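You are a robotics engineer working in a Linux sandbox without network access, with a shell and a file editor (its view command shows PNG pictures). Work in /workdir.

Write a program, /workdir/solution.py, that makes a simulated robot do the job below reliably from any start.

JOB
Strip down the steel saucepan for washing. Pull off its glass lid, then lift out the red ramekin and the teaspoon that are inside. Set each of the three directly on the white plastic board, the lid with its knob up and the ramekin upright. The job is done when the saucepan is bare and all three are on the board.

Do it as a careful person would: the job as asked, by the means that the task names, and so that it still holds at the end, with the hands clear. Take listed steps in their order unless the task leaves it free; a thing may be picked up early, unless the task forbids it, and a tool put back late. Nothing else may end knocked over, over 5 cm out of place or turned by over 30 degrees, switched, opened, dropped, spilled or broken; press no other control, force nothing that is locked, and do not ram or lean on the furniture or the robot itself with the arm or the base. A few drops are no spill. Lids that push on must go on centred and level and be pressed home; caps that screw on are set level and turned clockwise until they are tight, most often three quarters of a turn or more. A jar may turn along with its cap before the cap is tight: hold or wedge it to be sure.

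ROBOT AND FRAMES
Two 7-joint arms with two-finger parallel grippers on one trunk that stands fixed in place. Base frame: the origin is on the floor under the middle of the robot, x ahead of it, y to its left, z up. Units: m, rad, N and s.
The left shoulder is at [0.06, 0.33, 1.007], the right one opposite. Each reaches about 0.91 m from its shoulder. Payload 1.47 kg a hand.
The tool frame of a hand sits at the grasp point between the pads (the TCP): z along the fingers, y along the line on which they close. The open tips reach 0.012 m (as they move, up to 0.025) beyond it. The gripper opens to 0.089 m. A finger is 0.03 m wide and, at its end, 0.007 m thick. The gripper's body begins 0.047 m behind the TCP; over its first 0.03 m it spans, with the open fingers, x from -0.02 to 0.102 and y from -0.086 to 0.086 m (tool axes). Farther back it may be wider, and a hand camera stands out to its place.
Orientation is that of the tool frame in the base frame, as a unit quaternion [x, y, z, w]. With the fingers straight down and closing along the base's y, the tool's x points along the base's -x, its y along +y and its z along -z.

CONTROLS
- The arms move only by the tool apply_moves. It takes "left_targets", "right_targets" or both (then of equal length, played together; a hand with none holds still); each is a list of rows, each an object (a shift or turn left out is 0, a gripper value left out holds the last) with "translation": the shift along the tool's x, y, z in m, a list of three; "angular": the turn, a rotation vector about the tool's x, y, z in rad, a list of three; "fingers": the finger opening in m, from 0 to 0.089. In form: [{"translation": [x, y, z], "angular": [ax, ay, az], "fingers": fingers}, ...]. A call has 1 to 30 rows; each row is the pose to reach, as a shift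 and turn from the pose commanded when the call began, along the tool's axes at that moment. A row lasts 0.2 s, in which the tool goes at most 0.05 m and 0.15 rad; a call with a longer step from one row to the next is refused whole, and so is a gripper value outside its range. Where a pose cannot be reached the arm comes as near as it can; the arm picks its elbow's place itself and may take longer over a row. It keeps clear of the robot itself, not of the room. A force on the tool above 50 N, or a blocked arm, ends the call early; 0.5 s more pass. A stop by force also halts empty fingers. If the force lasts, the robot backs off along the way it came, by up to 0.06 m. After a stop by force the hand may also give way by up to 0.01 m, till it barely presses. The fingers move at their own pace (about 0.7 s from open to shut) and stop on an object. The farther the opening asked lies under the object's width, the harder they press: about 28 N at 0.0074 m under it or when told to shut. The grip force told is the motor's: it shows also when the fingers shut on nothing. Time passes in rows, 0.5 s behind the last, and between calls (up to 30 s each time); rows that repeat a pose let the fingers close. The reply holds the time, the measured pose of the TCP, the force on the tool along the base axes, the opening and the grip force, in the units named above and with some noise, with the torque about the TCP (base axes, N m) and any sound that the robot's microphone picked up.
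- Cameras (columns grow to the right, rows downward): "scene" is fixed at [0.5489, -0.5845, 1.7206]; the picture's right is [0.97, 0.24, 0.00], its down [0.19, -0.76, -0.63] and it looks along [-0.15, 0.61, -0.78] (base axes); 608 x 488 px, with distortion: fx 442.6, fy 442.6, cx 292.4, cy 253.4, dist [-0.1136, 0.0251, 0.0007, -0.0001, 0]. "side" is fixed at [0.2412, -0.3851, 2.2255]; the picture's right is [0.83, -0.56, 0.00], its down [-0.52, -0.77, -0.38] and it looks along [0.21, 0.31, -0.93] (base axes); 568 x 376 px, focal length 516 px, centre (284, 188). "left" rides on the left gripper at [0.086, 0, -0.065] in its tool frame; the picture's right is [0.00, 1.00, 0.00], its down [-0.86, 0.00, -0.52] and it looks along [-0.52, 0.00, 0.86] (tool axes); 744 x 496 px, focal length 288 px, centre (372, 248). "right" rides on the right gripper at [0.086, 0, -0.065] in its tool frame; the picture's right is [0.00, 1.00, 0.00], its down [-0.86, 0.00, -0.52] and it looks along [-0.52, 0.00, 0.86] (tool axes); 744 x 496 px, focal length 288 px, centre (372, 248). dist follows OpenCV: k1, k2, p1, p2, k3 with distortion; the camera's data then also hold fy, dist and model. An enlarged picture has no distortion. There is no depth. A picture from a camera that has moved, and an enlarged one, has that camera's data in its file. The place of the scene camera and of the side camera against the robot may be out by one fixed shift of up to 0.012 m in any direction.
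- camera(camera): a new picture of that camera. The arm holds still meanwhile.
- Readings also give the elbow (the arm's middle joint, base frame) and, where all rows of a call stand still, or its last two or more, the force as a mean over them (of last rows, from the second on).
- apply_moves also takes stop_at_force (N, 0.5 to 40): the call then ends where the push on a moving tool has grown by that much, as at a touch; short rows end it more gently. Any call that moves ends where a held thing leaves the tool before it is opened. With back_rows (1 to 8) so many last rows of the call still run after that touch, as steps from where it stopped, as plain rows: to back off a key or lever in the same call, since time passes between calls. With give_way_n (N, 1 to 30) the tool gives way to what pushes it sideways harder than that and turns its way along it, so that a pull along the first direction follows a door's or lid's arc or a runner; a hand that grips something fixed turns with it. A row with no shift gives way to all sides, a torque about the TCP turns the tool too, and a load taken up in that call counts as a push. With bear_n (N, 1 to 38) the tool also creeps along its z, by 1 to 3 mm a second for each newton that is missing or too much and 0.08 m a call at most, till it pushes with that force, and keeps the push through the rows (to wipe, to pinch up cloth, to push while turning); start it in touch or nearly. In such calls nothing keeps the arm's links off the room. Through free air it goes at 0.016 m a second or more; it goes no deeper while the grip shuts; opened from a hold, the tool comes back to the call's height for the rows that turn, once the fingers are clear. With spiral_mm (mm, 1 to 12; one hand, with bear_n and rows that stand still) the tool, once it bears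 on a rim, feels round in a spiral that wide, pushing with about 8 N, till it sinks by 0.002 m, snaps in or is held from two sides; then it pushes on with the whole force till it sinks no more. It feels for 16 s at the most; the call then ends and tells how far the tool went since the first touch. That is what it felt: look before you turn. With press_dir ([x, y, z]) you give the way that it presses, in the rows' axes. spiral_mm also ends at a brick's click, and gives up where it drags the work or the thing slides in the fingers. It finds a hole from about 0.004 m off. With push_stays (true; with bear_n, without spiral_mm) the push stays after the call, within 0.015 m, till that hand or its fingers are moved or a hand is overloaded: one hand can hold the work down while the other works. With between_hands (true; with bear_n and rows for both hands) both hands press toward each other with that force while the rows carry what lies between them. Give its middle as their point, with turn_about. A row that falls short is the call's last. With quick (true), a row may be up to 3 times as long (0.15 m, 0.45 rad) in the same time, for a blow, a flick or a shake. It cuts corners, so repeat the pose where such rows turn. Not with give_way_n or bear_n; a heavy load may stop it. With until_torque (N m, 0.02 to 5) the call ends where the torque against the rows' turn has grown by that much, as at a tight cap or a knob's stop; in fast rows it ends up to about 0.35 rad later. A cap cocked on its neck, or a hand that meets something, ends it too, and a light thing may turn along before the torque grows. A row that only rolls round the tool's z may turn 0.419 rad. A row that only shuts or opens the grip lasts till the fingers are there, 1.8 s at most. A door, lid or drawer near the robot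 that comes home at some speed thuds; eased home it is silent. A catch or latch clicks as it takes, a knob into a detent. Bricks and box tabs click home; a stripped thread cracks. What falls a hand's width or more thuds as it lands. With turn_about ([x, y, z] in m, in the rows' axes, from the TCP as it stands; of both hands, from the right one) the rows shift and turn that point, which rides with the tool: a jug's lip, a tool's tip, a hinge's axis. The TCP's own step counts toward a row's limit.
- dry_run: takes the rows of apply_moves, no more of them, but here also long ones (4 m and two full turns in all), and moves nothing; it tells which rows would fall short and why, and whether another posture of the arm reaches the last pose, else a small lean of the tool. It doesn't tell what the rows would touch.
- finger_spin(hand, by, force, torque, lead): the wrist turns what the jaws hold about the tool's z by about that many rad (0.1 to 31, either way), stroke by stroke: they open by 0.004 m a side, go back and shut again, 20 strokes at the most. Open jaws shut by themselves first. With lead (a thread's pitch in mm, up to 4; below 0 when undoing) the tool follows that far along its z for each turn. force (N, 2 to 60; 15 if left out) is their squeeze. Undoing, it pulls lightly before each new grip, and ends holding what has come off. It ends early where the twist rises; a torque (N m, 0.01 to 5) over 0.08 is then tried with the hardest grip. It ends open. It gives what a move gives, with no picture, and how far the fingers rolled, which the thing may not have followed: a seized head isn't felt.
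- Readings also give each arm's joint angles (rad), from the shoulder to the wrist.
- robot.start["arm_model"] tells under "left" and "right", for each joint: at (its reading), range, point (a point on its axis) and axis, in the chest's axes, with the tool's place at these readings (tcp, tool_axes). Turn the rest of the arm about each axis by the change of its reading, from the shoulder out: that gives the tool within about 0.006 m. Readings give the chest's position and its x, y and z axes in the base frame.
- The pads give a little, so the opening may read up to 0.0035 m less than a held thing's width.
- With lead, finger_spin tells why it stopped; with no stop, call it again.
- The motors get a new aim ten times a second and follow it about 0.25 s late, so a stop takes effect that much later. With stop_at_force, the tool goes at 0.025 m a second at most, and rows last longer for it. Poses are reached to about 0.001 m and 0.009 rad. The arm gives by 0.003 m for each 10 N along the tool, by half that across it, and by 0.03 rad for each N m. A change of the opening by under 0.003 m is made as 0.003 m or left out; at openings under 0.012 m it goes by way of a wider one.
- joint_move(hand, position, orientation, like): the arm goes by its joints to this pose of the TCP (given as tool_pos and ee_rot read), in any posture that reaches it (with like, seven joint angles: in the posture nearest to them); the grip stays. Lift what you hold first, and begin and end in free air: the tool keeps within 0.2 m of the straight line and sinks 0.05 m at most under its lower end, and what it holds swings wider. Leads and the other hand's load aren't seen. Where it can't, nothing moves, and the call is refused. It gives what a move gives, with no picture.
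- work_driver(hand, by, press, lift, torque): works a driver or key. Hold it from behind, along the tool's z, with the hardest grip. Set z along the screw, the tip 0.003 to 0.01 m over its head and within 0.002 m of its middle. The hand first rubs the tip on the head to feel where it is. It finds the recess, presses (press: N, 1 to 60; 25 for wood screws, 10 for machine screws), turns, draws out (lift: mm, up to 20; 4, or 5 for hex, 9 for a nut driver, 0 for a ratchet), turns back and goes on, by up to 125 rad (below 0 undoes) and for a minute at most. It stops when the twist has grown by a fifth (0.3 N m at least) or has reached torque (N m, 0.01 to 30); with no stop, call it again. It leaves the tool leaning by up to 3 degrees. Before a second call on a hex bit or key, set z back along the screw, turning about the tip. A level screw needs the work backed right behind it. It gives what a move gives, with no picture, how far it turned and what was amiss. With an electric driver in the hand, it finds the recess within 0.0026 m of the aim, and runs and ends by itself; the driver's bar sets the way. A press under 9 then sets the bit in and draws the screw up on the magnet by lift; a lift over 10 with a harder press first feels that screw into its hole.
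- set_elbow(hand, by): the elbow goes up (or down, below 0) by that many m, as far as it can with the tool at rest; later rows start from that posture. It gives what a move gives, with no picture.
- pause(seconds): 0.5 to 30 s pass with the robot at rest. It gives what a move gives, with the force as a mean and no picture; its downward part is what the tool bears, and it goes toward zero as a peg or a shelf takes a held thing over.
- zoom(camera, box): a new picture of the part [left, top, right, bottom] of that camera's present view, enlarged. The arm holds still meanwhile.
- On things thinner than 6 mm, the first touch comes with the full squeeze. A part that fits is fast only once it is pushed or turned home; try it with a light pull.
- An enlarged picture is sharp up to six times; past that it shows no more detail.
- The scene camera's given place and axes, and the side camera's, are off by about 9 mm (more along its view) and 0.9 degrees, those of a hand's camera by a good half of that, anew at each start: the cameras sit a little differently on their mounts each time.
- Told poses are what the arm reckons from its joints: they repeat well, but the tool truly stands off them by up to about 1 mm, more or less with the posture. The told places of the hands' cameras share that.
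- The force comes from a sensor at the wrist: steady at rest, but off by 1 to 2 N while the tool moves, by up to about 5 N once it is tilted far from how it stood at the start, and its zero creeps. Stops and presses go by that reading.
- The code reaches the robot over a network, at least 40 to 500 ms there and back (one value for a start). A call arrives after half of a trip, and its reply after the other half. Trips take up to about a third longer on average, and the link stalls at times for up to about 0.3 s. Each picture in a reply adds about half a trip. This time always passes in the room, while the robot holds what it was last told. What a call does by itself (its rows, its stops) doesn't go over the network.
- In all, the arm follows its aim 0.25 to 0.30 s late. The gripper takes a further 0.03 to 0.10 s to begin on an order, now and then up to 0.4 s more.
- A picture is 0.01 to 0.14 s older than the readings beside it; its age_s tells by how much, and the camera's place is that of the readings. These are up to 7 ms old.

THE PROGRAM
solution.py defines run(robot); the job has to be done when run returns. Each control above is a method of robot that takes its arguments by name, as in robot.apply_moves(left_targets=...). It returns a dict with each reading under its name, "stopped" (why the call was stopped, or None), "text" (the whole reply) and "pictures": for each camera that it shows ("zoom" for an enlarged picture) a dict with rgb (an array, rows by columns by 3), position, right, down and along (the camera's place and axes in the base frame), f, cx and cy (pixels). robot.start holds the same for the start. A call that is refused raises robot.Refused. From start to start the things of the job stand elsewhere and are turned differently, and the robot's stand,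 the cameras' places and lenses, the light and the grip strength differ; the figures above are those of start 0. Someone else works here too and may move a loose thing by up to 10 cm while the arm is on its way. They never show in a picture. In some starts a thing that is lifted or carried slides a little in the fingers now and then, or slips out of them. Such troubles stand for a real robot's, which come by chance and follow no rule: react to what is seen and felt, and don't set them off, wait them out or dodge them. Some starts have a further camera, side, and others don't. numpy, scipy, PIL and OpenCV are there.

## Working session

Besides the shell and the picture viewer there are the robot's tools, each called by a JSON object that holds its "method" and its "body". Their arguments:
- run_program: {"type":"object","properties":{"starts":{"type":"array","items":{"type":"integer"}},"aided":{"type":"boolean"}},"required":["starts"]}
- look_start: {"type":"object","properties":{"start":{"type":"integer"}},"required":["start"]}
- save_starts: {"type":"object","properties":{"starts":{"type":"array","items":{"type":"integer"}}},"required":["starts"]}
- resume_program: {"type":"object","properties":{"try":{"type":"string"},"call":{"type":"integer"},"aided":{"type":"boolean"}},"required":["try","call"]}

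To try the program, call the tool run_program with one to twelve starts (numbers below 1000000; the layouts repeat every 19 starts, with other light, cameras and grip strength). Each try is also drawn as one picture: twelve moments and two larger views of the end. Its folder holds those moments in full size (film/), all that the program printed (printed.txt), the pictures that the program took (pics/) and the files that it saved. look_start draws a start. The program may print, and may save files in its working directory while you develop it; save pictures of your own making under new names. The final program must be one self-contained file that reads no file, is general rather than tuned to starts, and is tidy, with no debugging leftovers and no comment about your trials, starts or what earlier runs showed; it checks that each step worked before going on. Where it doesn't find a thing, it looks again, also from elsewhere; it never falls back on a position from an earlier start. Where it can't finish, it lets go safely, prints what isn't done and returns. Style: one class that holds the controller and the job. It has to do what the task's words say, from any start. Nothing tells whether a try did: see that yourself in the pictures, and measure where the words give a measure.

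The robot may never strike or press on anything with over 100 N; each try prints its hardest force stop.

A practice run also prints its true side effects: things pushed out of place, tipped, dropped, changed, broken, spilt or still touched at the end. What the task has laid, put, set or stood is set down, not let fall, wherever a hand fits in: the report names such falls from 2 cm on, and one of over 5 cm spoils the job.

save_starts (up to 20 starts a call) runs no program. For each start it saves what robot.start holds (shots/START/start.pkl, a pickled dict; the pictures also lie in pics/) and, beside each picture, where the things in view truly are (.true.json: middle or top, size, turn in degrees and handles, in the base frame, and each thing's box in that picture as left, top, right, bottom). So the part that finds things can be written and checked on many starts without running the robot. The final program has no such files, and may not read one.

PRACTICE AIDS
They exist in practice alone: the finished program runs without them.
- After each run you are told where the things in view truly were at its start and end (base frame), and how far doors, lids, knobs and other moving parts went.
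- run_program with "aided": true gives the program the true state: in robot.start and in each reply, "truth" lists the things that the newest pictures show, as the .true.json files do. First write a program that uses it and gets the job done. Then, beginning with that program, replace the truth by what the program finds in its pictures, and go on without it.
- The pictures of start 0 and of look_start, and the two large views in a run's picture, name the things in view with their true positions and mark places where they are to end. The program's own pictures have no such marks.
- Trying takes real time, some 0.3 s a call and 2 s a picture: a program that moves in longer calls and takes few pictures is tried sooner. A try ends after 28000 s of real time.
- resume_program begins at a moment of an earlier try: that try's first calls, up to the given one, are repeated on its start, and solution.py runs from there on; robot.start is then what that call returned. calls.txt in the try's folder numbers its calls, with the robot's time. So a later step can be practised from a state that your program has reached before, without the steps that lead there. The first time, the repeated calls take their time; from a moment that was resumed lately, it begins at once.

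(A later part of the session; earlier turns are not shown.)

```bash
cd /workdir; python3 - <<'E'
import pickle,cv2,numpy as np
from scipy.spatial.transform import Rotation as Rot
out=[]
for f in ('runs/006_start2/12_spoon_look.pkl','runs/005_start0/hs20.pkl'):
    d=pickle.load(open(f,'rb')); c=d['pic']; r=d['read']
    p=np.array(r['left_tool_pos']); R=Rot.from_quat(r['left_ee_rot']).as_matrix()
    print(R.T@(c['position']-p), R.T@c['right'], R.T@c['down'], R.T@c['along'], r['left_grip_width'])
    im=c['rgb'][290:496,110:390,::-1]; im=(255*(im/255)**0.5).astype('u1')
    out.append(cv2.resize(im,None,fx=3,fy=3,interpolation=cv2.INTER_CUBIC))
cv2.imwrite('/tmp/s.png',np.hstack(out))
E
```

```text
[ 0.08575708  0.00050302 -0.06595385] [ 1.10440496e-03  1.00000684e+00 -8.59143606e-05] [-0.85526854  0.00091956 -0.51822761] [-5.18234443e-01  6.31326108e-04  8.55267188e-01] 0.0888
[ 0.08717543  0.00140781 -0.06489255] [-0.00149844  1.00010295  0.00233628] [-8.56664520e-01 -5.82983211e-05 -5.16021353e-01] [-0.51598175 -0.00274738  0.85662891] 0.0204
```

View /tmp/s.png

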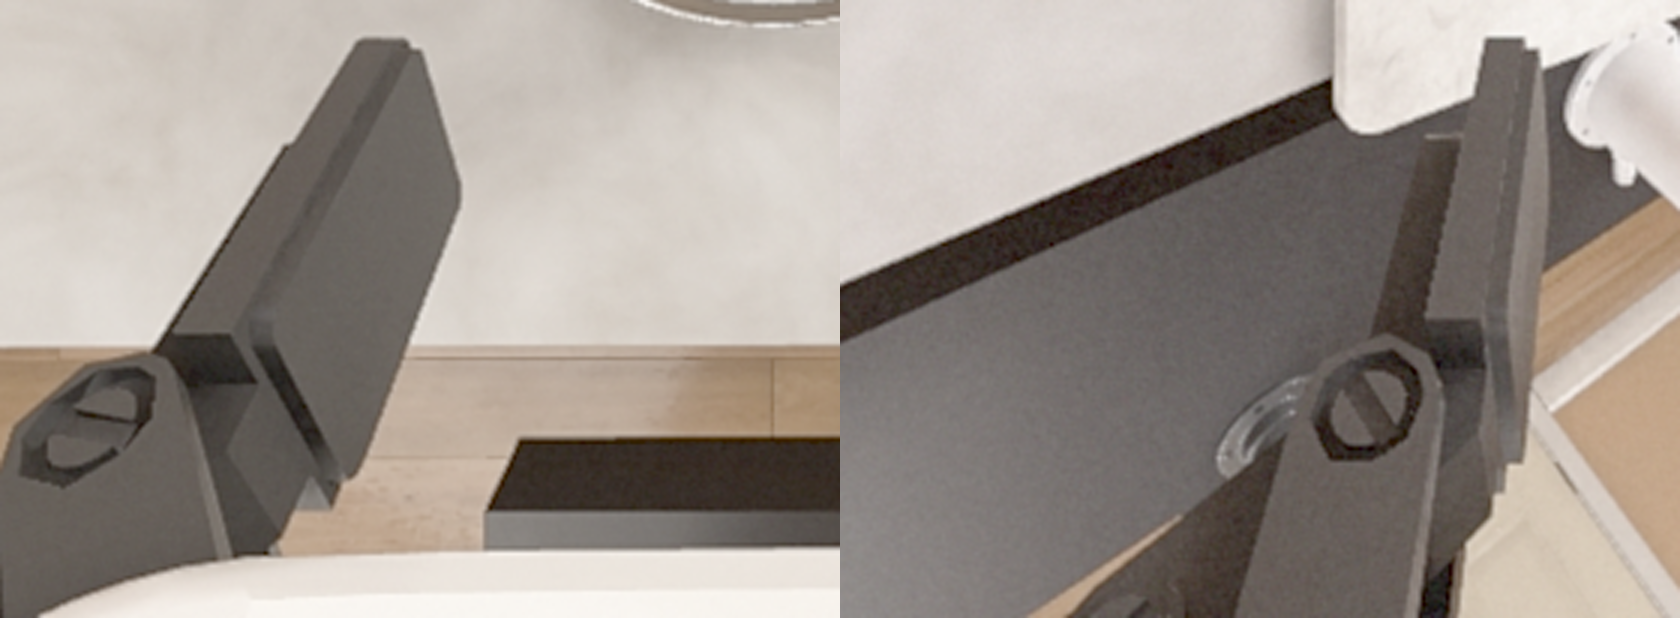

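{"method": "save_starts", "body": {"starts": [19,20,21,22,23,24,25,26,27,28,29,30,31,32,33,34,35,36,37]}}

```text
shots/19: start.pkl, pics/000_scene.true.json, pics/000_right.true.json, pics/000_left.true.json, pics/000_side.true.json
shots/20: start.pkl, pics/000_scene.true.json, pics/000_right.true.json, pics/000_left.true.json, pics/000_side.true.json
shots/21: start.pkl, pics/000_scene.true.json, pics/000_right.true.json, pics/000_left.true.json, pics/000_side.true.json
shots/22: start.pkl, pics/000_scene.true.json, pics/000_right.true.json, pics/000_left.true.json, pics/000_side.true.json
shots/23: start.pkl, pics/000_scene.true.json, pics/000_right.true.json, pics/000_left.true.json, pics/000_side.true.json
shots/24: start.pkl, pics/000_scene.true.json, pics/000_right.true.json, pics/000_left.true.json, pics/000_side.true.json
shots/25: start.pkl, pics/000_scene.true.json, pics/000_right.true.json, pics/000_left.true.json, pics/000_side.true.json
shots/26: start.pkl, pics/000_scene.true.json, pics/000_right.true.json, pics/000_left.true.json, pics/000_side.true.json
shots/27: start.pkl, pics/000_scene.true.json, pics/000_right.true.json, pics/000_left.true.json, pics/000_side.true.json
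shots/28: start.pkl, pics/000_scene.true.json, pics/000_right.true.json, pics/000_left.true.json, pics/000_side.true.json
shots/29: start.pkl, pics/000_scene.true.json, pics/000_right.true.json, pics/000_left.true.json, pics/000_side.true.json
shots/30: start.pkl, pics/000_scene.true.json, pics/000_right.true.json, pics/000_left.true.json, pics/000_side.true.json
shots/31: start.pkl, pics/000_scene.true.json, pics/000_right.true.json, pics/000_left.true.json, pics/000_side.true.json
shots/32: start.pkl, pics/000_scene.true.json, pics/000_right.true.json, pics/000_left.true.json, pics/000_side.true.json
shots/33: start.pkl, pics/000_scene.true.json, pics/000_right.true.json, pics/000_left.true.json, pics/000_side.true.json
shots/34: start.pkl, pics/000_scene.true.json, pics/000_right.true.json, pics/000_left.true.json, pics/000_side.true.json
shots/35: start.pkl, pics/000_scene.true.json, pics/000_right.true.json, pics/000_left.true.json, pics/000_side.true.json
shots/36: start.pkl, pics/000_scene.true.json, pics/000_right.true.json, pics/000_left.true.json, pics/000_side.true.json
shots/37: start.pkl, pics/000_scene.true.json, pics/000_right.true.json, pics/000_left.true.json, pics/000_side.true.json
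```

```bash
cd /workdir; python3 - <<'E'
import pickle,json,glob,numpy as np
for i in range(0,38,1):
    s=pickle.load(open(f'shots/{i}/start.pkl','rb'))
    T={}
    for f in glob.glob(f'shots/{i}/pics/*.true.json'):
        for t in json.load(open(f))['things']: T[t['name']]=t
    P=s['pictures']
    if i>=19 or i<2: print(i,'side' in P,{P[c].get('model') for c in P},P['scene'].get('dist',[0])[0],P['scene']['f'],P['left']['f'],P['left']['rgb'].shape[:2],T['plastic board']['centre'],T['saucepan lid']['centre'][:2],s['left_tool_pos'][1],s['left_grip_width'])
E
```

```text
0 True {None, 'radial'} -0.1136 442.6 288.4 (496, 744) [0.487, -0.167, 0.906] [0.563, 0.25] 0.188 0.0888
1 True {None, 'radial'} -0.1136 453.7 288.4 (496, 744) [0.452, -0.179, 0.906] [0.513, 0.25] 0.6433 0.0888
19 True {None, 'radial'} -0.1136 456.7 288.4 (496, 744) [0.487, -0.167, 0.906] [0.563, 0.25] 0.2277 0.0888
20 True {None, 'radial'} -0.1136 602.5 288.4 (496, 744) [0.452, -0.179, 0.906] [0.513, 0.25] 0.1854 0.0887
21 True {None, 'radial'} -0.1136 543.3 288.4 (496, 744) [0.464, -0.247, 0.905] [0.563, 0.3] 0.2314 0.0889
22 True {None, 'radial'} -0.1136 464.8 288.4 (496, 744) [0.487, -0.183, 0.906] [0.563, 0.25] 0.1996 0.0888
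23 True {None, 'radial'} -0.1136 563.4 288.4 (496, 744) [0.42, -0.331, 0.905] [0.513, 0.2] 0.1059 0.0888
24 True {None, 'radial'} -0.1136 448.2 288.4 (496, 744) [0.442, -0.241, 0.906] [0.513, 0.25] 0.1709 0.0888
25 True {None, 'radial'} -0.1136 605.9 288.4 (496, 744) [0.437, -0.283, 0.906] [0.513, 0.2] 0.1332 0.0887
26 True {None, 'radial'} -0.1136 605.9 288.4 (496, 744) [0.485, -0.177, 0.906] [0.563, 0.25] 0.6409 0.0888
27 True {None, 'radial'} -0.1136 477.7 288.4 (496, 744) [0.551, -0.162, 0.906] [0.613, 0.25] 0.1837 0.089
28 True {None, 'radial'} -0.1136 438.9 288.4 (496, 744) [0.499, -0.137, 0.906] [0.563, 0.3] 0.2112 0.0887
29 True {None, 'radial'} -0.1136 495.9 288.4 (496, 744) [0.435, -0.177, 0.906] [0.513, 0.3] 0.659 0.0887
30 True {None, 'radial'} -0.1136 599.0 288.4 (496, 744) [0.486, -0.164, 0.906] [0.563, 0.3] 0.2045 0.0888
31 True {None, 'radial'} -0.1136 464.4 288.4 (496, 744) [0.432, -0.261, 0.905] [0.512, 0.25] 0.1941 0.0887
32 True {None, 'radial'} -0.1136 451.1 288.4 (496, 744) [0.439, -0.229, 0.906] [0.513, 0.25] 0.2084 0.0888
33 True {None, 'radial'} -0.1136 553.3 288.4 (496, 744) [0.488, -0.161, 0.906] [0.563, 0.25] 0.6437 0.089
34 True {None, 'radial'} -0.1136 552.9 288.4 (496, 744) [0.508, -0.334, 0.905] [0.612, 0.2] 0.5225 0.0888
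35 True {None, 'radial'} -0.1136 605.7 288.4 (496, 744) [0.408, -0.227, 0.905] [0.513, 0.25] 0.1706 0.0888
36 True {None, 'radial'} -0.1136 605.9 288.4 (496, 744) [0.493, -0.222, 0.906] [0.563, 0.25] 0.1885 0.0887
37 True {None, 'radial'} -0.1136 450.6 288.4 (496, 744) [0.456, -0.202, 0.906] [0.513, 0.25] 0.1702 0.0889
```

```bash
cd /workdir; cat > dev/vis.py <<'E'
from collections import namedtuple
from types import SimpleNamespace

import cv2
import numpy as np
from scipy.spatial.transform import Rotation

COUNTER = 0.900
BOARD_TOP = COUNTER + 0.0115
PAN_FLOOR = COUNTER + 0.005
PAN_TOP = COUNTER + 0.097
LID_SEAT = COUNTER + 0.086
BOARD_HALF = np.array([0.19, 0.13])
CAMERA_PLACE = np.array([0.086, 0.0, -0.065])
CAMERA_AXES = np.array([[0.0, 1.0, 0.0], [-0.8547, 0.0, -0.5192], [-0.5192, 0.0, 0.8547]])

Edge = namedtuple("Edge", "points tangents channel signed")


def lines(ends, spacing, channel="grey", signed=False):
    points, tangents = [], []
    for a, b in np.array(ends, float):
        count = max(2, round(np.linalg.norm(b - a) / spacing))
        points += list(a + (b - a) * (np.arange(count)[:, None] + 0.5) / count)
        tangents += [(b - a) / np.linalg.norm(b - a)] * count
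    return Edge(np.array(points), np.array(tangents), channel, signed)


def oval(rx, ry, z, count, x=0.0, channel="grey", signed=False):
    t = np.linspace(0, 2 * np.pi, count, endpoint=False)
    tangents = np.c_[-rx * np.sin(t), ry * np.cos(t), 0 * t]
    return Edge(np.c_[x + rx * np.cos(t), ry * np.sin(t), z + 0 * t],
                tangents / np.linalg.norm(tangents, axis=1)[:, None], channel, signed)


def level(ends, z):
    return [[(*a, z), (*b, z)] for a, b in ends]


OUTLINES = {
    "board": [lines(level([[(-0.175, 0.13), (0.175, 0.13)], [(0.19, 0.115), (0.19, -0.115)],
                           [(0.175, -0.13), (-0.175, -0.13)], [(-0.19, -0.115), (-0.19, 0.115)]], 0.011), 0.008, signed=True)],
    "pan": [oval(0.089, 0.089, 0.097, 90)],
    "handle": [lines(level([[(0.13, 0.009), (0.24, 0.010)], [(0.13, -0.009), (0.24, -0.010)]], 0.09), 0.005)],
    "lid": [oval(0.09, 0.09, 0.013, 90), oval(0.0215, 0.0215, 0.053, 48, signed=True)],
    "ramekin": [oval(0.0425, 0.0425, 0.046, 72, channel="red", signed=True)],
    "spoon": [lines(level([[(-0.018, 0.0026), (0.066, 0.0046)], [(-0.018, -0.0026), (0.066, -0.0046)]], 0.008), 0.003),
              oval(0.024, 0.0145, 0.009, 40, x=-0.046)],
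}
FINGER_EDGES = [[(0.016, 0.0509, -0.004), (0.016, 0.0509, 0.008)], [(0.015, 0.05, 0.011), (0.015, 0.047, 0.011)],
                [(0.011, 0.0444, 0.011), (-0.011, 0.0444, 0.011)], [(-0.015, 0.0444, 0.007), (-0.015, 0.0444, -0.022)]]


def turned(angle):
    return Rotation.from_euler("z", angle).as_matrix()


class Vis:
    def __init__(self):
        self.mounts = {}

    def view_of(self, picture, camera, opening=None):
        rgb = picture["rgb"].astype(np.float32)
        view = SimpleNamespace(
            rgb=rgb, grey=rgb.mean(2), red=255 * (rgb[..., 0] - rgb[..., 1]) / (rgb[..., 0] + rgb[..., 1] + 40),
            position=np.array(picture["position"]), axes=np.array([picture[k] for k in ("right", "down", "along")]),
            focal=np.array([picture["f"], picture.get("fy", picture["f"])]), centre=np.array([picture["cx"], picture["cy"]]) - 0.5,
            dist=picture.get("dist"), clear=np.ones(rgb.shape[:2], np.uint8))
        if camera in self.mounts:
            tool = view.axes.T @ CAMERA_AXES
            tcp = view.position - tool @ CAMERA_PLACE
            place, axes = self.mounts[camera]
            view.position, view.axes = tcp + tool @ place, axes @ tool.T
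            tip = 0.012 + 0.013 * np.sqrt(max(0.0, 1 - (opening / 0.089) ** 2))
            for side in (-1, 1):
                plate = [(x, side * (opening / 2 + y), z) for x in (-0.016, 0.016) for y in (0, 0.008) for z in (tip, tip - 0.045)]
                link = [(x, side * (opening / 2 + y), tip - z) for x in (-0.011, 0.011)
                        for y, z in ((0, 0.008), (0.013, 0.008), (0, 0.07), (0.02, 0.04), (0.055, 0.065))]
                for part in (plate, link):
                    self.hide(view, tcp + np.array(part) @ tool.T)
            view.clear[-30:] = 0
        return view

    def hide(self, view, points):
        hull = cv2.convexHull(self.project(view, points).clip(-5000, 5000).astype(np.int32))
        cv2.fillConvexPoly(view.clear, hull, 0)
        cv2.polylines(view.clear, [hull], True, 0, 9)

    @staticmethod
    def project(view, points):
        local = (points - view.position) @ view.axes.T
        flat = local[..., :2] / np.maximum(local[..., 2:], 1e-3)
        if view.dist is not None:
            k1, k2, p1, p2, k3 = view.dist
            x, y = np.moveaxis(flat.clip(-2, 2), -1, 0)
            r2 = x * x + y * y
            gain = 1 + r2 * (k1 + r2 * (k2 + r2 * k3))
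            flat = np.stack([x * gain + 2 * p1 * x * y + p2 * (r2 + 2 * x * x), y * gain + 2 * p2 * x * y + p1 * (r2 + 2 * y * y)], -1)
        return flat * view.focal + view.centre

    @staticmethod
    def sample(image, pixels, border=cv2.BORDER_REPLICATE):
        return cv2.remap(image, pixels.clip(-1e4, 1e4).astype(np.float32), None, cv2.INTER_LINEAR, borderMode=border)

    def visible(self, view, pixels):
        return self.sample(view.clear, pixels, cv2.BORDER_CONSTANT) > 0

    def search(self, view, name, base, centre, radius, yaws, cell):
        edges = OUTLINES[name]
        size = int(max(np.linalg.norm(e.points[:, :2], axis=1).max() for e in edges) / cell) + 2
        span = np.ceil(np.broadcast_to(radius, 2) / cell).astype(int)
        x, y = np.meshgrid(*[centre[k] + cell * np.arange(-span[k] - size, span[k] + size + 1) for k in (0, 1)])
        blur = max(0.7, 0.4 * cell * view.focal[0] / np.linalg.norm(view.position - [*centre[:2], base]))
        fields = []
        for edge in edges:
            pixels = self.project(view, np.dstack([x, y, np.full_like(x, base + edge.points[0, 2])]))
            flat = cv2.GaussianBlur(self.sample(cv2.GaussianBlur(getattr(view, edge.channel), (0, 0), blur), pixels), (0, 0), 0.7)
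            gy, gx = np.gradient(flat)
            field = (gx + 1j * gy) / np.sqrt(gx * gx + gy * gy + 9) * self.visible(view, pixels)
            field = field if edge.signed else field * field
            fields.append(np.dstack([field.real, field.imag]).astype(np.float32))
        best = (-1.0, None)
        for yaw in yaws:
            score = 0
            for edge, field in zip(edges, fields):
                normals = (edge.tangents[:, 1] - 1j * edge.tangents[:, 0]) * np.exp(1j * yaw)
                normals = normals if edge.signed else normals * normals
                cells = np.round(edge.points @ turned(yaw).T / cell).astype(int) + size
                stamp = np.zeros((2 * size + 1, 2 * size + 1, 2), np.float32)
                np.add.at(stamp, (cells[:, 1], cells[:, 0]), np.c_[normals.real, normals.imag] / len(cells))
                score = score + cv2.matchTemplate(field, stamp, cv2.TM_CCORR) / len(edges)
            row, column = np.unravel_index(score.argmax(), score.shape)
            if score[row, column] > best[0]:
                best = (score[row, column], np.array([x[0, column + size], y[row + size, 0], base, 0, 0, yaw]))
        return best

    @staticmethod
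    def placed(points, pose):
        return pose[:3] + points @ Rotation.from_euler("xyz", pose[3:]).as_matrix().T

    def fit(self, view, edges, pose, slack, reaches=(5, 3, 2, 2)):
        """Slides outlines onto the picture's edges; slack is the spread allowed to each pose value."""
        points, tangents = np.vstack([e.points for e in edges]), np.vstack([e.tangents for e in edges])
        signed = np.concatenate([np.full(len(e.points), e.signed) for e in edges])
        image = cv2.GaussianBlur(getattr(view, edges[0].channel), (0, 0), 0.8)
        first, pose, slack = pose, pose.copy(), np.array(slack, float)
        for reach in reaches:
            pixels = self.project(view, self.placed(points, pose))
            along = self.project(view, self.placed(points + 1e-4 * tangents, pose)) - pixels
            along /= np.linalg.norm(along, axis=1)[:, None] + 1e-9
            across = along[:, ::-1] * [-1, 1]
            steps = np.arange(-reach, reach + 0.01, 0.25)
            probes = pixels[:, None] + steps[:, None] * across[:, None]
            slope = sum(self.sample(image, probes + (k * along + 0.75 * across)[:, None])
                        - self.sample(image, probes + (k * along - 0.75 * across)[:, None]) for k in (-1.5, 0, 1.5)) / 4.5
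            slope = np.where(signed[:, None], slope, np.abs(slope))
            peak = (slope * np.exp(-0.5 * (steps / (1.5 * reach)) ** 2)).argmax(1)
            offset, strength = steps[peak], slope[np.arange(len(peak)), peak].clip(0)
            seen = self.visible(view, probes).all(1)
            trust = seen * strength ** 2 / (strength ** 2 + 9)
            jacobian = np.stack([((self.project(view, self.placed(points, pose + 1e-3 * d)) - pixels) * across).sum(1) * 1e3
                                 for d in np.diag(slack)], 1)
            drift, step = (pose - first) / np.maximum(slack, 1e-9), np.zeros(6)
            for width in (reach, reach / 2, 1.0, 0.8):
                weight = trust / (1 + ((offset - jacobian @ step) / width) ** 2) ** 2
                step = np.linalg.solve(jacobian.T @ (weight[:, None] * jacobian) + np.eye(6), jacobian.T @ (weight * offset) - drift)
            pose += step * slack
        residual = offset - jacobian @ step
        self.debug = (pixels, across, residual, trust, seen)
        good = trust * (np.abs(residual) < 1.3)
        parts = np.split(np.arange(len(points)), np.cumsum([len(e.points) for e in edges])[:-1])
        return pose, [good[k].sum() / max(seen[k].sum(), 0.3 * len(k)) for k in parts]

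    def calibrate(self, arm, picture, finger=None):
        view = self.view_of(picture, None)
        view.position, view.axes = CAMERA_PLACE, CAMERA_AXES
        view.grey = np.minimum(view.grey, 150)
        one = np.array(FINGER_EDGES if finger is None else finger)
        edges = [lines(np.vstack([one[:, ::-1], one * [1, -1, 1]]), 0.001, signed=True)]
        points, tangents = edges[0][:2]
        pixels = self.project(view, points)
        along = self.project(view, points + 1e-4 * tangents) - pixels
        across = 3 * along[:, ::-1] * [-1, 1] / np.linalg.norm(along, axis=1)[:, None]
        steps = np.arange(-0.018, 0.0181, 0.0012)
        shifts = np.stack(np.meshgrid(steps, steps, steps), -1).reshape(-1, 3)
        pixels = self.project(view, points[::3] + shifts[:, None])
        image = cv2.GaussianBlur(np.log(view.grey + 20), (0, 0), 1.5)
        contrast = self.sample(image, pixels + across[::3]) - self.sample(image, pixels - across[::3])
        pose = np.r_[shifts[contrast.clip(-0.7, 0.7).mean(1).argmax()], 0, 0, 0]
        view.grey = view.rgb.mean(2)
        pose, match = self.fit(view, edges, pose, [0.01] * 3 + [0.004] * 3)
        turn = Rotation.from_euler("xyz", pose[3:]).as_matrix()
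        self.mounts[arm] = (turn.T @ (CAMERA_PLACE - pose[:3]), CAMERA_AXES @ turn)
        return pose, match
E
cat > /tmp/t.py <<'E'
import sys,pickle,time; sys.path.insert(0,'dev')
from vis import *
np.set_printoptions(precision=1,suppress=True,linewidth=200)
V=Vis(); ims=[]; RES=[]
for i in range(38):
    s=pickle.load(open(f'shots/{i}/start.pkl','rb'))
    for a in ('left','right'):
        t=time.time(); pose,m=V.calibrate(a,s['pictures'][a])
        px,ac,res,tr,seen=V.debug; RES.append(res)
        if i<6 or m[0]<0.8: print(i,a,pose*1000,round(m[0],2),round(time.time()-t,2))
        if i<3:
            im=cv2.resize(s['pictures'][a]['rgb'][270:470,150:600,::-1],None,fx=2,fy=2)
            for p in px: cv2.circle(im,tuple(((p+.5-[150,270])*2).astype(int)),1,(0,255,0),-1)
            ims.append(im)
print(np.median(RES,0))
cv2.imwrite('/tmp/s.png',np.vstack([np.hstack(ims[k:k+2]) for k in (0,2,4)]))
E
python3 /tmp/t.py
```

```text
0 left [ 17.6 -15.5 -10.1  -2.4  -1.2   1. ] 0.31 0.22
0 right [ 8.6 17.2 11.8 -1.4  0.2  0.8] 0.33 0.11
1 left [ 15.  -16.8  10.   -0.8  -0.5   0.1] 0.17 0.14
1 right [18.4 18.2  6.8  0.9 -0.6 -0.5] 0.24 0.1
2 left [ 16.  -18.5   3.8  -1.9  -1.    0.5] 0.35 0.11
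2 right [14.6 18.6 15.1  0.1 -0.4 -0. ] 0.23 0.11
3 left [18.3 17.8  2.6  1.5 -0.8 -0.2] 0.32 0.11
3 right [16.2 17.6  9.9  0.3 -0.4 -0.2] 0.35 0.11
4 left [ 17.8 -18.7 -14.7  -1.4  -0.9   0. ] 0.33 0.12
4 right [19.2 16.6  6.2  0.8 -0.7  0.2] 0.27 0.11
5 left [ 12.9 -13.9   6.1  -1.4  -0.6   1.5] 0.28 0.1
5 right [ 18.5 -17.2  17.8  -1.2  -0.4   0.7] 0.25 0.1
6 left [ 17.7 -10.    7.1  -0.6   0.2   0.9] 0.3 0.1
6 right [18.4 18.4 19.9  0.6 -0.3 -0.3] 0.22 0.1
7 left [ 18.1 -18.1  -3.3  -1.6  -1.2   0.2] 0.26 0.1
7 right [ 6.2 15.6 14.1 -0.2 -0.   0.5] 0.32 0.1
8 left [ 11.4  15.6 -16.1  -0.2  -0.   -0.4] 0.31 0.1
8 right [16.4 17.9  1.1  0.3 -0.2 -0.1] 0.29 0.1
9 left [ 18.8 -17.3  12.4   0.7  -0.3  -0.7] 0.38 0.1
9 right [-19.   11.  -14.8   1.2   0.2   0. ] 0.41 0.14
10 left [14.7 16.1 12.2  0.4 -1.1 -1.1] 0.37 0.1
10 right [16.3 16.8  1.2 -0.5  0.   0.1] 0.33 0.1
11 left [ 18.5 -13.3  -5.8  -1.2  -0.5   0.6] 0.27 0.1
11 right [ 18.8 -11.3  13.7   0.5  -0.7  -0.1] 0.32 0.1
12 left [11.5 16.4 10.1  2.4 -1.1 -2.5] 0.35 0.1
12 right [19.1 16.3 -0.3  0.4 -0.4  0.5] 0.27 0.1
13 left [  7.5 -18.4  10.   -0.8  -0.6   0.3] 0.38 0.1
13 right [16.  14.6 13.3 -0.5 -0.4  0.8] 0.29 0.1
14 left [ 18.  -17.2  -5.8  -0.8  -0.8  -0.2] 0.27 0.1
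14 right [-14.3  18.6 -17.4   0.6  -0.2  -0.7] 0.37 0.1
15 left [ 16.2 -13.3  17.1  -1.2  -0.3   0.8] 0.33 0.1
15 right [18.6 13.3 -0.5  1.2 -0.9 -0.4] 0.3 0.1
16 left [13.8 15.  -5.7 -0.4 -1.   0.9] 0.4 0.1
16 right [17.8 18.   6.8  0.8 -0.1 -0.2] 0.29 0.1
17 left [ 16.5 -17.6   0.3  -0.5  -0.6   0.4] 0.36 0.1
17 right [16.7 17.5  3.3  0.1 -0.1  0.1] 0.26 0.1
18 left [ 11.5 -14.2   6.3  -0.6   0.2   0.3] 0.44 0.13
18 right [14.7 16.   5.3  1.3 -0.9 -0.2] 0.27 0.1
19 left [  4.8 -16.3   5.7  -1.6  -0.9   0.2] 0.32 0.09
19 right [11.5 16.3 -6.1  2.6 -1.4 -0.6] 0.31 0.11
20 left [18.4 -7.5 10.7  0.1  0.1  0. ] 0.28 0.09
20 right [16.1 17.  -3.6  1.8 -1.3 -0. ] 0.31 0.09
21 left [ 19.2 -16.3 -10.4   0.2  -0.2  -0.5] 0.29 0.09
21 right [ 18.8 -14.1  12.4   0.3  -0.9   0.1] 0.33 0.09
22 left [ 18.4 -13.9   6.2  -0.7  -0.6   0.6] 0.33 0.09
22 right [ 5.7 15.7  6.8  0.  -0.4  0.5] 0.34 0.1
23 left [ 18.5 -15.4   1.9  -1.3  -0.3   1.1] 0.29 0.09
23 right [18.9 18.   5.4  0.8 -0.3 -0. ] 0.29 0.09
24 left [ 11.3 -17.    2.5  -1.5  -1.    0.9] 0.38 0.1
24 right [14.4 17.8 -0.9 -0.2  0.1  0. ] 0.27 0.1
25 left [ 16.8 -16.2  -7.9   0.   -1.   -1.3] 0.32 0.1
25 right [ 15.8 -16.8  10.1  -1.9  -0.5   1.5] 0.25 0.1
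26 left [-11.2  14.1 -11.4  -0.4   0.5  -0.7] 0.28 0.1
26 right [12.2 14.8  7.5  0.4 -0.4 -0.1] 0.3 0.1
27 left [ 16.1 -16.   -1.5  -1.   -0.3   0.4] 0.34 0.1
27 right [17.9 16.4  7.2  0.4 -0.4 -0. ] 0.26 0.1
28 left [16.1 17.7  5.9  1.6 -0.9 -0.6] 0.35 0.1
28 right [20.1 17.4 16.1  1.2 -1.  -0.1] 0.26 0.1
29 left [14.4 17.1  6.7 -0.4  0.8 -0.3] 0.3 0.1
29 right [17.  16.4 -6.5 -1.2 -0.6  0.7] 0.33 0.1
30 left [ 17.5 -14.4   9.5  -0.4  -0.2  -0.1] 0.22 0.1
30 right [13.4 17.7 15.6  0.8 -0.6 -0.3] 0.23 0.1
31 left [ 18.4 -18.1   2.6  -0.   -0.3  -0.7] 0.29 0.1
31 right [ 16.2 -17.8  17.4  -0.3  -0.5   0. ] 0.27 0.11
32 left [ 18.1 -15.    1.   -1.3  -0.5   1.2] 0.35 0.11
32 right [17.7 16.2  1.1  0.8 -0.4  0.3] 0.26 0.11
33 left [  8.8  14.1 -18.2   1.    0.4  -1.4] 0.38 0.1
33 right [18.7 15.7 11.3  1.4 -0.4 -0.7] 0.27 0.1
34 left [ 14.5 -18.  -18.1  -1.   -0.6  -0.3] 0.28 0.1
34 right [16.4 17.8 -0.7  1.4 -1.2  0. ] 0.32 0.1
35 left [17.5 14.5 -4.3 -2.7 -0.1  2. ] 0.4 0.1
35 right [18.3 18.2  4.1  1.7 -1.1 -0.3] 0.28 0.1
36 left [ 18.7 -15.4  14.8  -0.4  -0.3  -0.2] 0.23 0.1
36 right [ 7.8 12.  13.7 -0.9  0.7 -0.3] 0.36 0.1
37 left [ 18.2 -16.7  11.6  -0.8  -0.4   0.4] 0.21 0.1
37 right [11.2 18.9  8.   1.9 -1.5 -0. ] 0.35 0.1
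[-0.5 -0.4  0.3  0.5  0.4  0.3 -0.3  0.  -0.1 -0.1  0.1  0.   0.1 -0.1 -0.1  0.  -0.1  0.  -0.2 -0.2 -0.   0.  -0.2 -0.  -0.   0.1  0.3  0.1  0.   0.1 -0.1 -0.1 -0.2 -0.3 -0.2 -0.2 -0.1  0.2  0.2
  0.2  0.   0.1  0.   0.1  0.   0.   0.   0.   0.   0.   0.   0.  -0.  -0.  -0.1 -0.2 -0.1 -0.2 -0.1 -0.2 -0.2 -0.3 -0.5 -0.3 -0.8 -0.9 -0.1 -0.   0.1 -0.3 -0.1 -0.3  0.   0.2 -0.   0.  -0.2 -0.2
  0.  -0.4 -0.1 -0.   0.1  0.   0.2 -0.3 -0.1  0.3  0.2  0.3 -0.1 -0.2 -0.3 -0.1 -0.4 -0.2 -0.  -0.5  0.1  0.3  0.3  0.  -0.  -0.6 -0.3 -0.3 -0.2 -0.3 -0.2 -0.  -0.2 -0.2 -0.1 -0.1 -0.  -0.  -0.
 -0.  -0.  -0.   0.   0.   0.   0.   0.2  0.2  0.   0.2  0.2  0.2  0.2  0.2]
```

```bash
cd /workdir; sed -i 's/np.vstack(\[one\[:, ::-1\], one \* \[1, -1, 1\]\])/np.vstack([one[:, ::-1] * [1, -1, 1], one])/' dev/vis.py; sed -i 's/if i<6 or m\[0\]<0.8/if i<3 or m[0]<0.6/' /tmp/t.py; python3 /tmp/t.py | head -30
```

```text
0 left [-3.6 -0.9 -5.4 -0.5 -1.9  1.6] 0.99 0.19
0 right [-2.4 -4.1  5.8 -1.  -1.5  1.1] 0.99 0.1
1 left [-2.   0.9 -1.3 -1.5 -0.5  2.6] 0.99 0.13
1 right [ 2.5 -0.5 -4.2  0.8 -1.2 -0.4] 0.99 0.11
2 left [-1.3 -1.   5.   2.5 -1.7 -2.1] 0.98 0.1
2 right [-1.4  0.5  5.4 -7.  -1.   5.9] 0.99 0.1
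[-0.2 -0.2 -0.2 -0.2 -0.2 -0.2 -0.2 -0.2 -0.2 -0.1 -0.1 -0.  -1.  -1.  -1.  -0.  -0.  -0.  -0.  -0.   0.   0.   0.   0.   0.   0.   0.   0.   0.   0.   0.   0.   0.   0.   0.   0.   0.  -0.  -0.2
 -0.1 -0.  -0.2 -0.2 -0.  -0.2 -0.2 -0.2 -0.2 -0.2 -0.2 -0.2 -0.2 -0.  -0.2 -0.2 -0.2 -0.2 -0.  -0.  -0.2 -0.2 -0.2 -0.2 -0.2 -0.2 -0.2 -0.  -0.  -0.1 -0.  -0.  -0.  -0.  -0.1 -0.  -0.2 -0.  -0.2
 -1.  -1.  -1.   0.   0.   0.   0.   0.   0.   0.   0.   0.   0.   0.   0.   0.   0.   0.   0.   0.   0.  -0.  -0.  -0.   0.  -0.1 -0.2 -0.  -0.  -0.2 -0.  -0.  -0.2 -0.  -0.2 -0.2 -0.2 -0.2 -0.1
 -0.  -0.2 -0.  -0.  -0.  -0.  -0.2 -0.  -0.  -0.  -0.2 -0.  -0.  -0.  -0. ]
```

View /tmp/s.png

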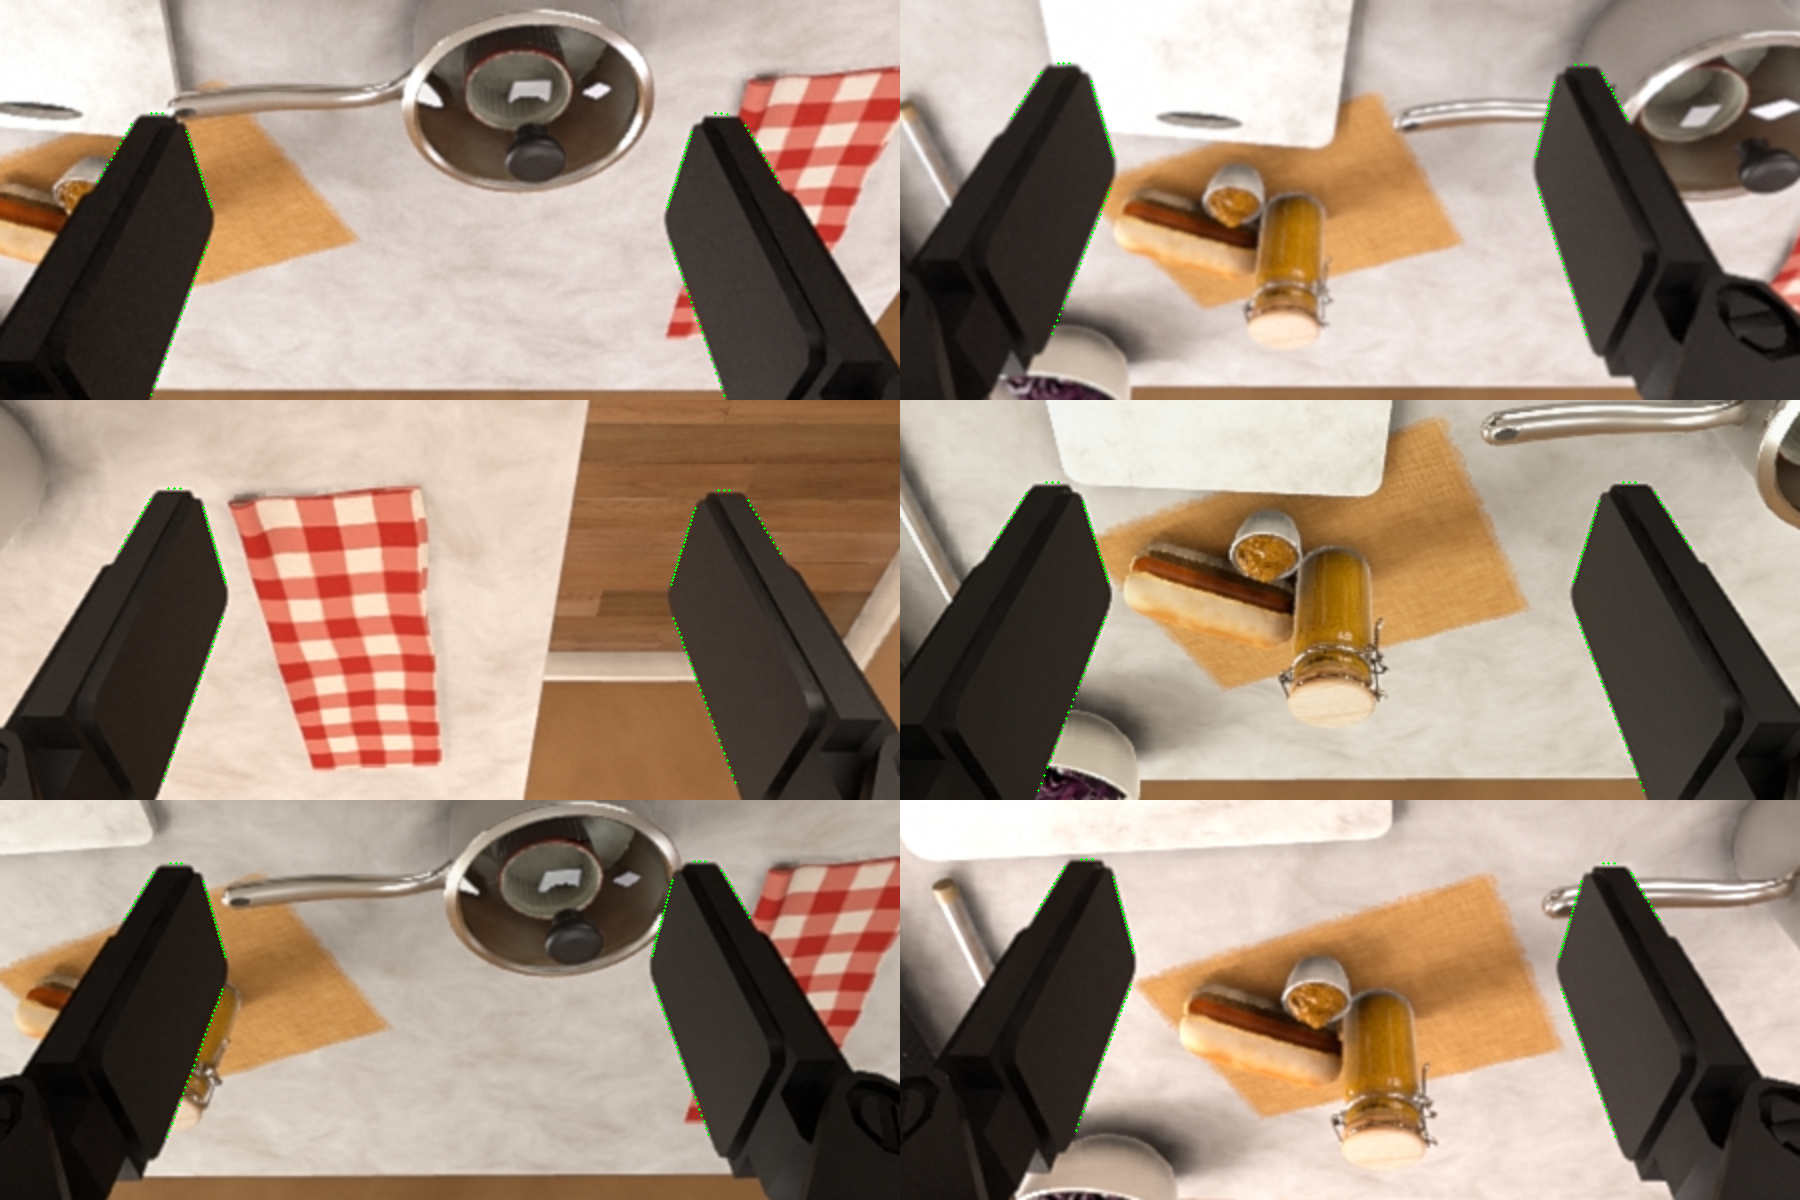

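```bash
cd /workdir; cat > /tmp/t2.py <<'E'
import sys,pickle,time,glob; sys.path.insert(0,'dev')
from vis import *
np.set_printoptions(precision=1,suppress=True,linewidth=200)
V=Vis()
TN={'lid':'saucepan lid','ramekin':'ramekin','spoon':'teaspoon','board':'plastic board','pan':'saucepan'}
def tpose(T,n):
    t=T[TN[n]]; c=np.array(t['centre']); y=np.radians(t['yaw']); z=t['foot_top_z'][0]
    if n=='pan': c[:2]-=0.083*np.array([np.cos(y),np.sin(y)])
    if n=='spoon': y+=np.pi; z+=0.003
    return np.array([c[0],c[1],z,0,0,y])
E={}
for st in (2,3,4,5,6,15):
    s=pickle.load(open(f'shots/{st}/start.pkl','rb'))
    for a in ('left','right'): V.calibrate(a,s['pictures'][a])
    for f in sorted(glob.glob(f'runs/006_start{st}/[01]*.pkl')):
        tag=f.split('/')[-1][3:-4]
        names={'board':['board'],'lid_look':['lid'],'lid_hover':['lid'],'ramekin_look':['pan','ramekin','spoon'],'ramekin_hover':['pan','ramekin'],'spoon_look':['pan','spoon'],'spoon_hover':['pan','spoon'],
          'spoon_placed':['board','lid','ramekin','spoon']}.get(tag,[])
        d=pickle.load(open(f,'rb')); v=V.view_of(d['pic'],'left',d['read']['left_grip_width'])
        for n in names:
            tp=tpose(d['truth'],n); t=time.time()
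            yaws={'board':np.radians(np.arange(0,180,3)),'spoon':np.radians(np.arange(0,360,4))}.get(n,[0])
            sc,p=V.search(v,n,tp[2],tp[:2]+[0.01,0.01],0.12,yaws,{'board':0.004,'lid':0.002,'pan':0.002,'ramekin':0.0012,'spoon':0.0015}[n])
            slack={'board':[.02,.02,0,0,0,.1],'spoon':[.01,.01,0,0,0,.1],'lid':[.01,.01,.01,.05,.05,0]}.get(n,[.01,.01,.01,0,0,0])
            p,m=V.fit(v,OUTLINES[n],p,slack)
            per={'board':np.pi,'spoon':2*np.pi}.get(n)
            dy=np.degrees((p[5]-tp[5]+per/2)%per-per/2) if per else 0
            E.setdefault((tag,n),[]).append(np.r_[(p-tp)[:3]*1000,dy,np.degrees(np.hypot(*p[3:5])),sc*100,m[0]*100,m[-1]*100,(time.time()-t)*1000])
for k,e in E.items():
    e=np.array(e); print(str(k).ljust(30),len(e),'mean',e.mean(0)[:5],'sd',e.std(0)[:4],'min',e.min(0)[5:8],'ms',int(e[:,8].mean()))
E
python3 /tmp/t2.py
```

```text
('board', 'board')             6 mean [-0.2 -0.8  0.   0.   0. ] sd [1.9 0.7 0.  0.5] min [90.4 93.1 93.1] ms 152
('lid_look', 'lid')            6 mean [-0.  -0.5 -3.4  0.   0.4] sd [1.5 0.9 0.2 0. ] min [68.3 95.  53.2] ms 18
('lid_hover', 'lid')           6 mean [-0.1 -0.7 -3.   0.   0.8] sd [1.3 0.8 0.2 0. ] min [72.7 96.9 61.1] ms 17
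('ramekin_look', 'pan')        6 mean [ 0.6 -0.4 -7.1  0.   0. ] sd [1.3 0.9 0.3 0. ] min [59.2 85.9 85.9] ms 10
('ramekin_look', 'ramekin')    6 mean [ 0.1 -0.4  1.5  0.   0. ] sd [1.5 0.8 0.4 0. ] min [96. 96. 96.] ms 13
('ramekin_look', 'spoon')      6 mean [-0.6 -2.5  0.   1.9  0. ] sd [1.1 2.2 0.  0.6] min [56.  65.8 61.3] ms 764
('ramekin_hover', 'pan')       6 mean [-0.9  0.  -5.   0.   0. ] sd [4.2 0.9 1.4 0. ] min [44.7 34.6 34.6] ms 11
('ramekin_hover', 'ramekin')   6 mean [-0.3 -0.7  1.5  0.   0. ] sd [1.2 1.  0.3 0. ] min [97.  97.2 97.2] ms 13
('spoon_look', 'pan')          7 mean [-3.1  0.  -6.3  0.   0. ] sd [5.3 1.1 1.6 0. ] min [51.6 37.  37. ] ms 10
('spoon_look', 'spoon')        7 mean [ 0.1 -1.8  0.   1.8  0. ] sd [2.6 1.2 0.  2.9] min [63.  58.9 47. ] ms 774
('spoon_hover', 'pan')         7 mean [-0.6 -0.6 -4.8  0.   0. ] sd [0.8 1.3 1.1 0. ] min [50.  48.8 48.8] ms 11
('spoon_hover', 'spoon')       7 mean [-1.9 -1.9  0.   1.   0. ] sd [1.1 2.4 0.  1.8] min [65.9 62.  49.6] ms 788
('spoon_placed', 'board')      5 mean [ 0.1 -0.6  0.  -0.   0. ] sd [1.4 1.2 0.  0.3] min [64.5 91.1 91.1] ms 153
('spoon_placed', 'lid')        5 mean [ 1.1  1.2 -4.4  0.   1.2] sd [2.9 2.7 3.1 0. ] min [42.3 65.6 15.3] ms 18
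('spoon_placed', 'ramekin')    5 mean [ 0.2 -0.5  0.1  0.   0. ] sd [1.  0.8 0.7 0. ] min [91.3 93.1 93.1] ms 13
('spoon_placed', 'spoon')      5 mean [-0.4  0.9  0.   1.7  0. ] sd [2.3 1.7 0.  1. ] min [64.8 49.4 53.2] ms 782
```

```bash
cd /workdir; cat > /tmp/t3.py <<'E'
exec(open('/tmp/t2.py').read().split("E={}")[0])
import matplotlib
E
cat > /tmp/t3.py <<'E'
exec(open('/tmp/t2.py').read().split("E={}")[0])
ims=[]
for st,tag,n in ((2,'lid_hover','lid'),(4,'lid_look','lid'),(5,'spoon_placed','lid'),(6,'spoon_placed','lid'),(2,'ramekin_hover','pan'),(4,'spoon_look','pan'),(5,'spoon_look','pan'),(6,'spoon_hover','pan')):
    s=pickle.load(open(f'shots/{st}/start.pkl','rb')); V.calibrate('left',s['pictures']['left'])
    d=pickle.load(open(sorted(glob.glob(f'runs/006_start{st}/*{tag}.pkl'))[0],'rb')); v=V.view_of(d['pic'],'left',d['read']['left_grip_width'])
    tp=tpose(d['truth'],n); c=V.project(v,tp[:3]+[0,0,0.013 if n=='lid' else 0.097]); px=V.project(v,V.placed(OUTLINES[n][0].points,tp))
    r=np.abs(px-c).max()*1.1; k=220/r
    M=np.array([[k,0,220-k*c[0]],[0,k,220-k*c[1]]]); im=cv2.warpAffine(d['pic']['rgb'][:,:,::-1].copy(),M,(440,440),flags=cv2.INTER_CUBIC)
    for e in OUTLINES[n]+([oval(0.085,0.085,0.005,60)] if n=='pan' else []):
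        for p in V.project(v,V.placed(e.points[::3],tp)): cv2.circle(im,tuple(np.round(M@[*p,1]).astype(int)),1,(0,255,0),-1)
    ims.append(im)
cv2.imwrite('/tmp/s.png',np.vstack([np.hstack(ims[:4]),np.hstack(ims[4:])]))
E
python3 /tmp/t3.py
```

```text
(no output)
```

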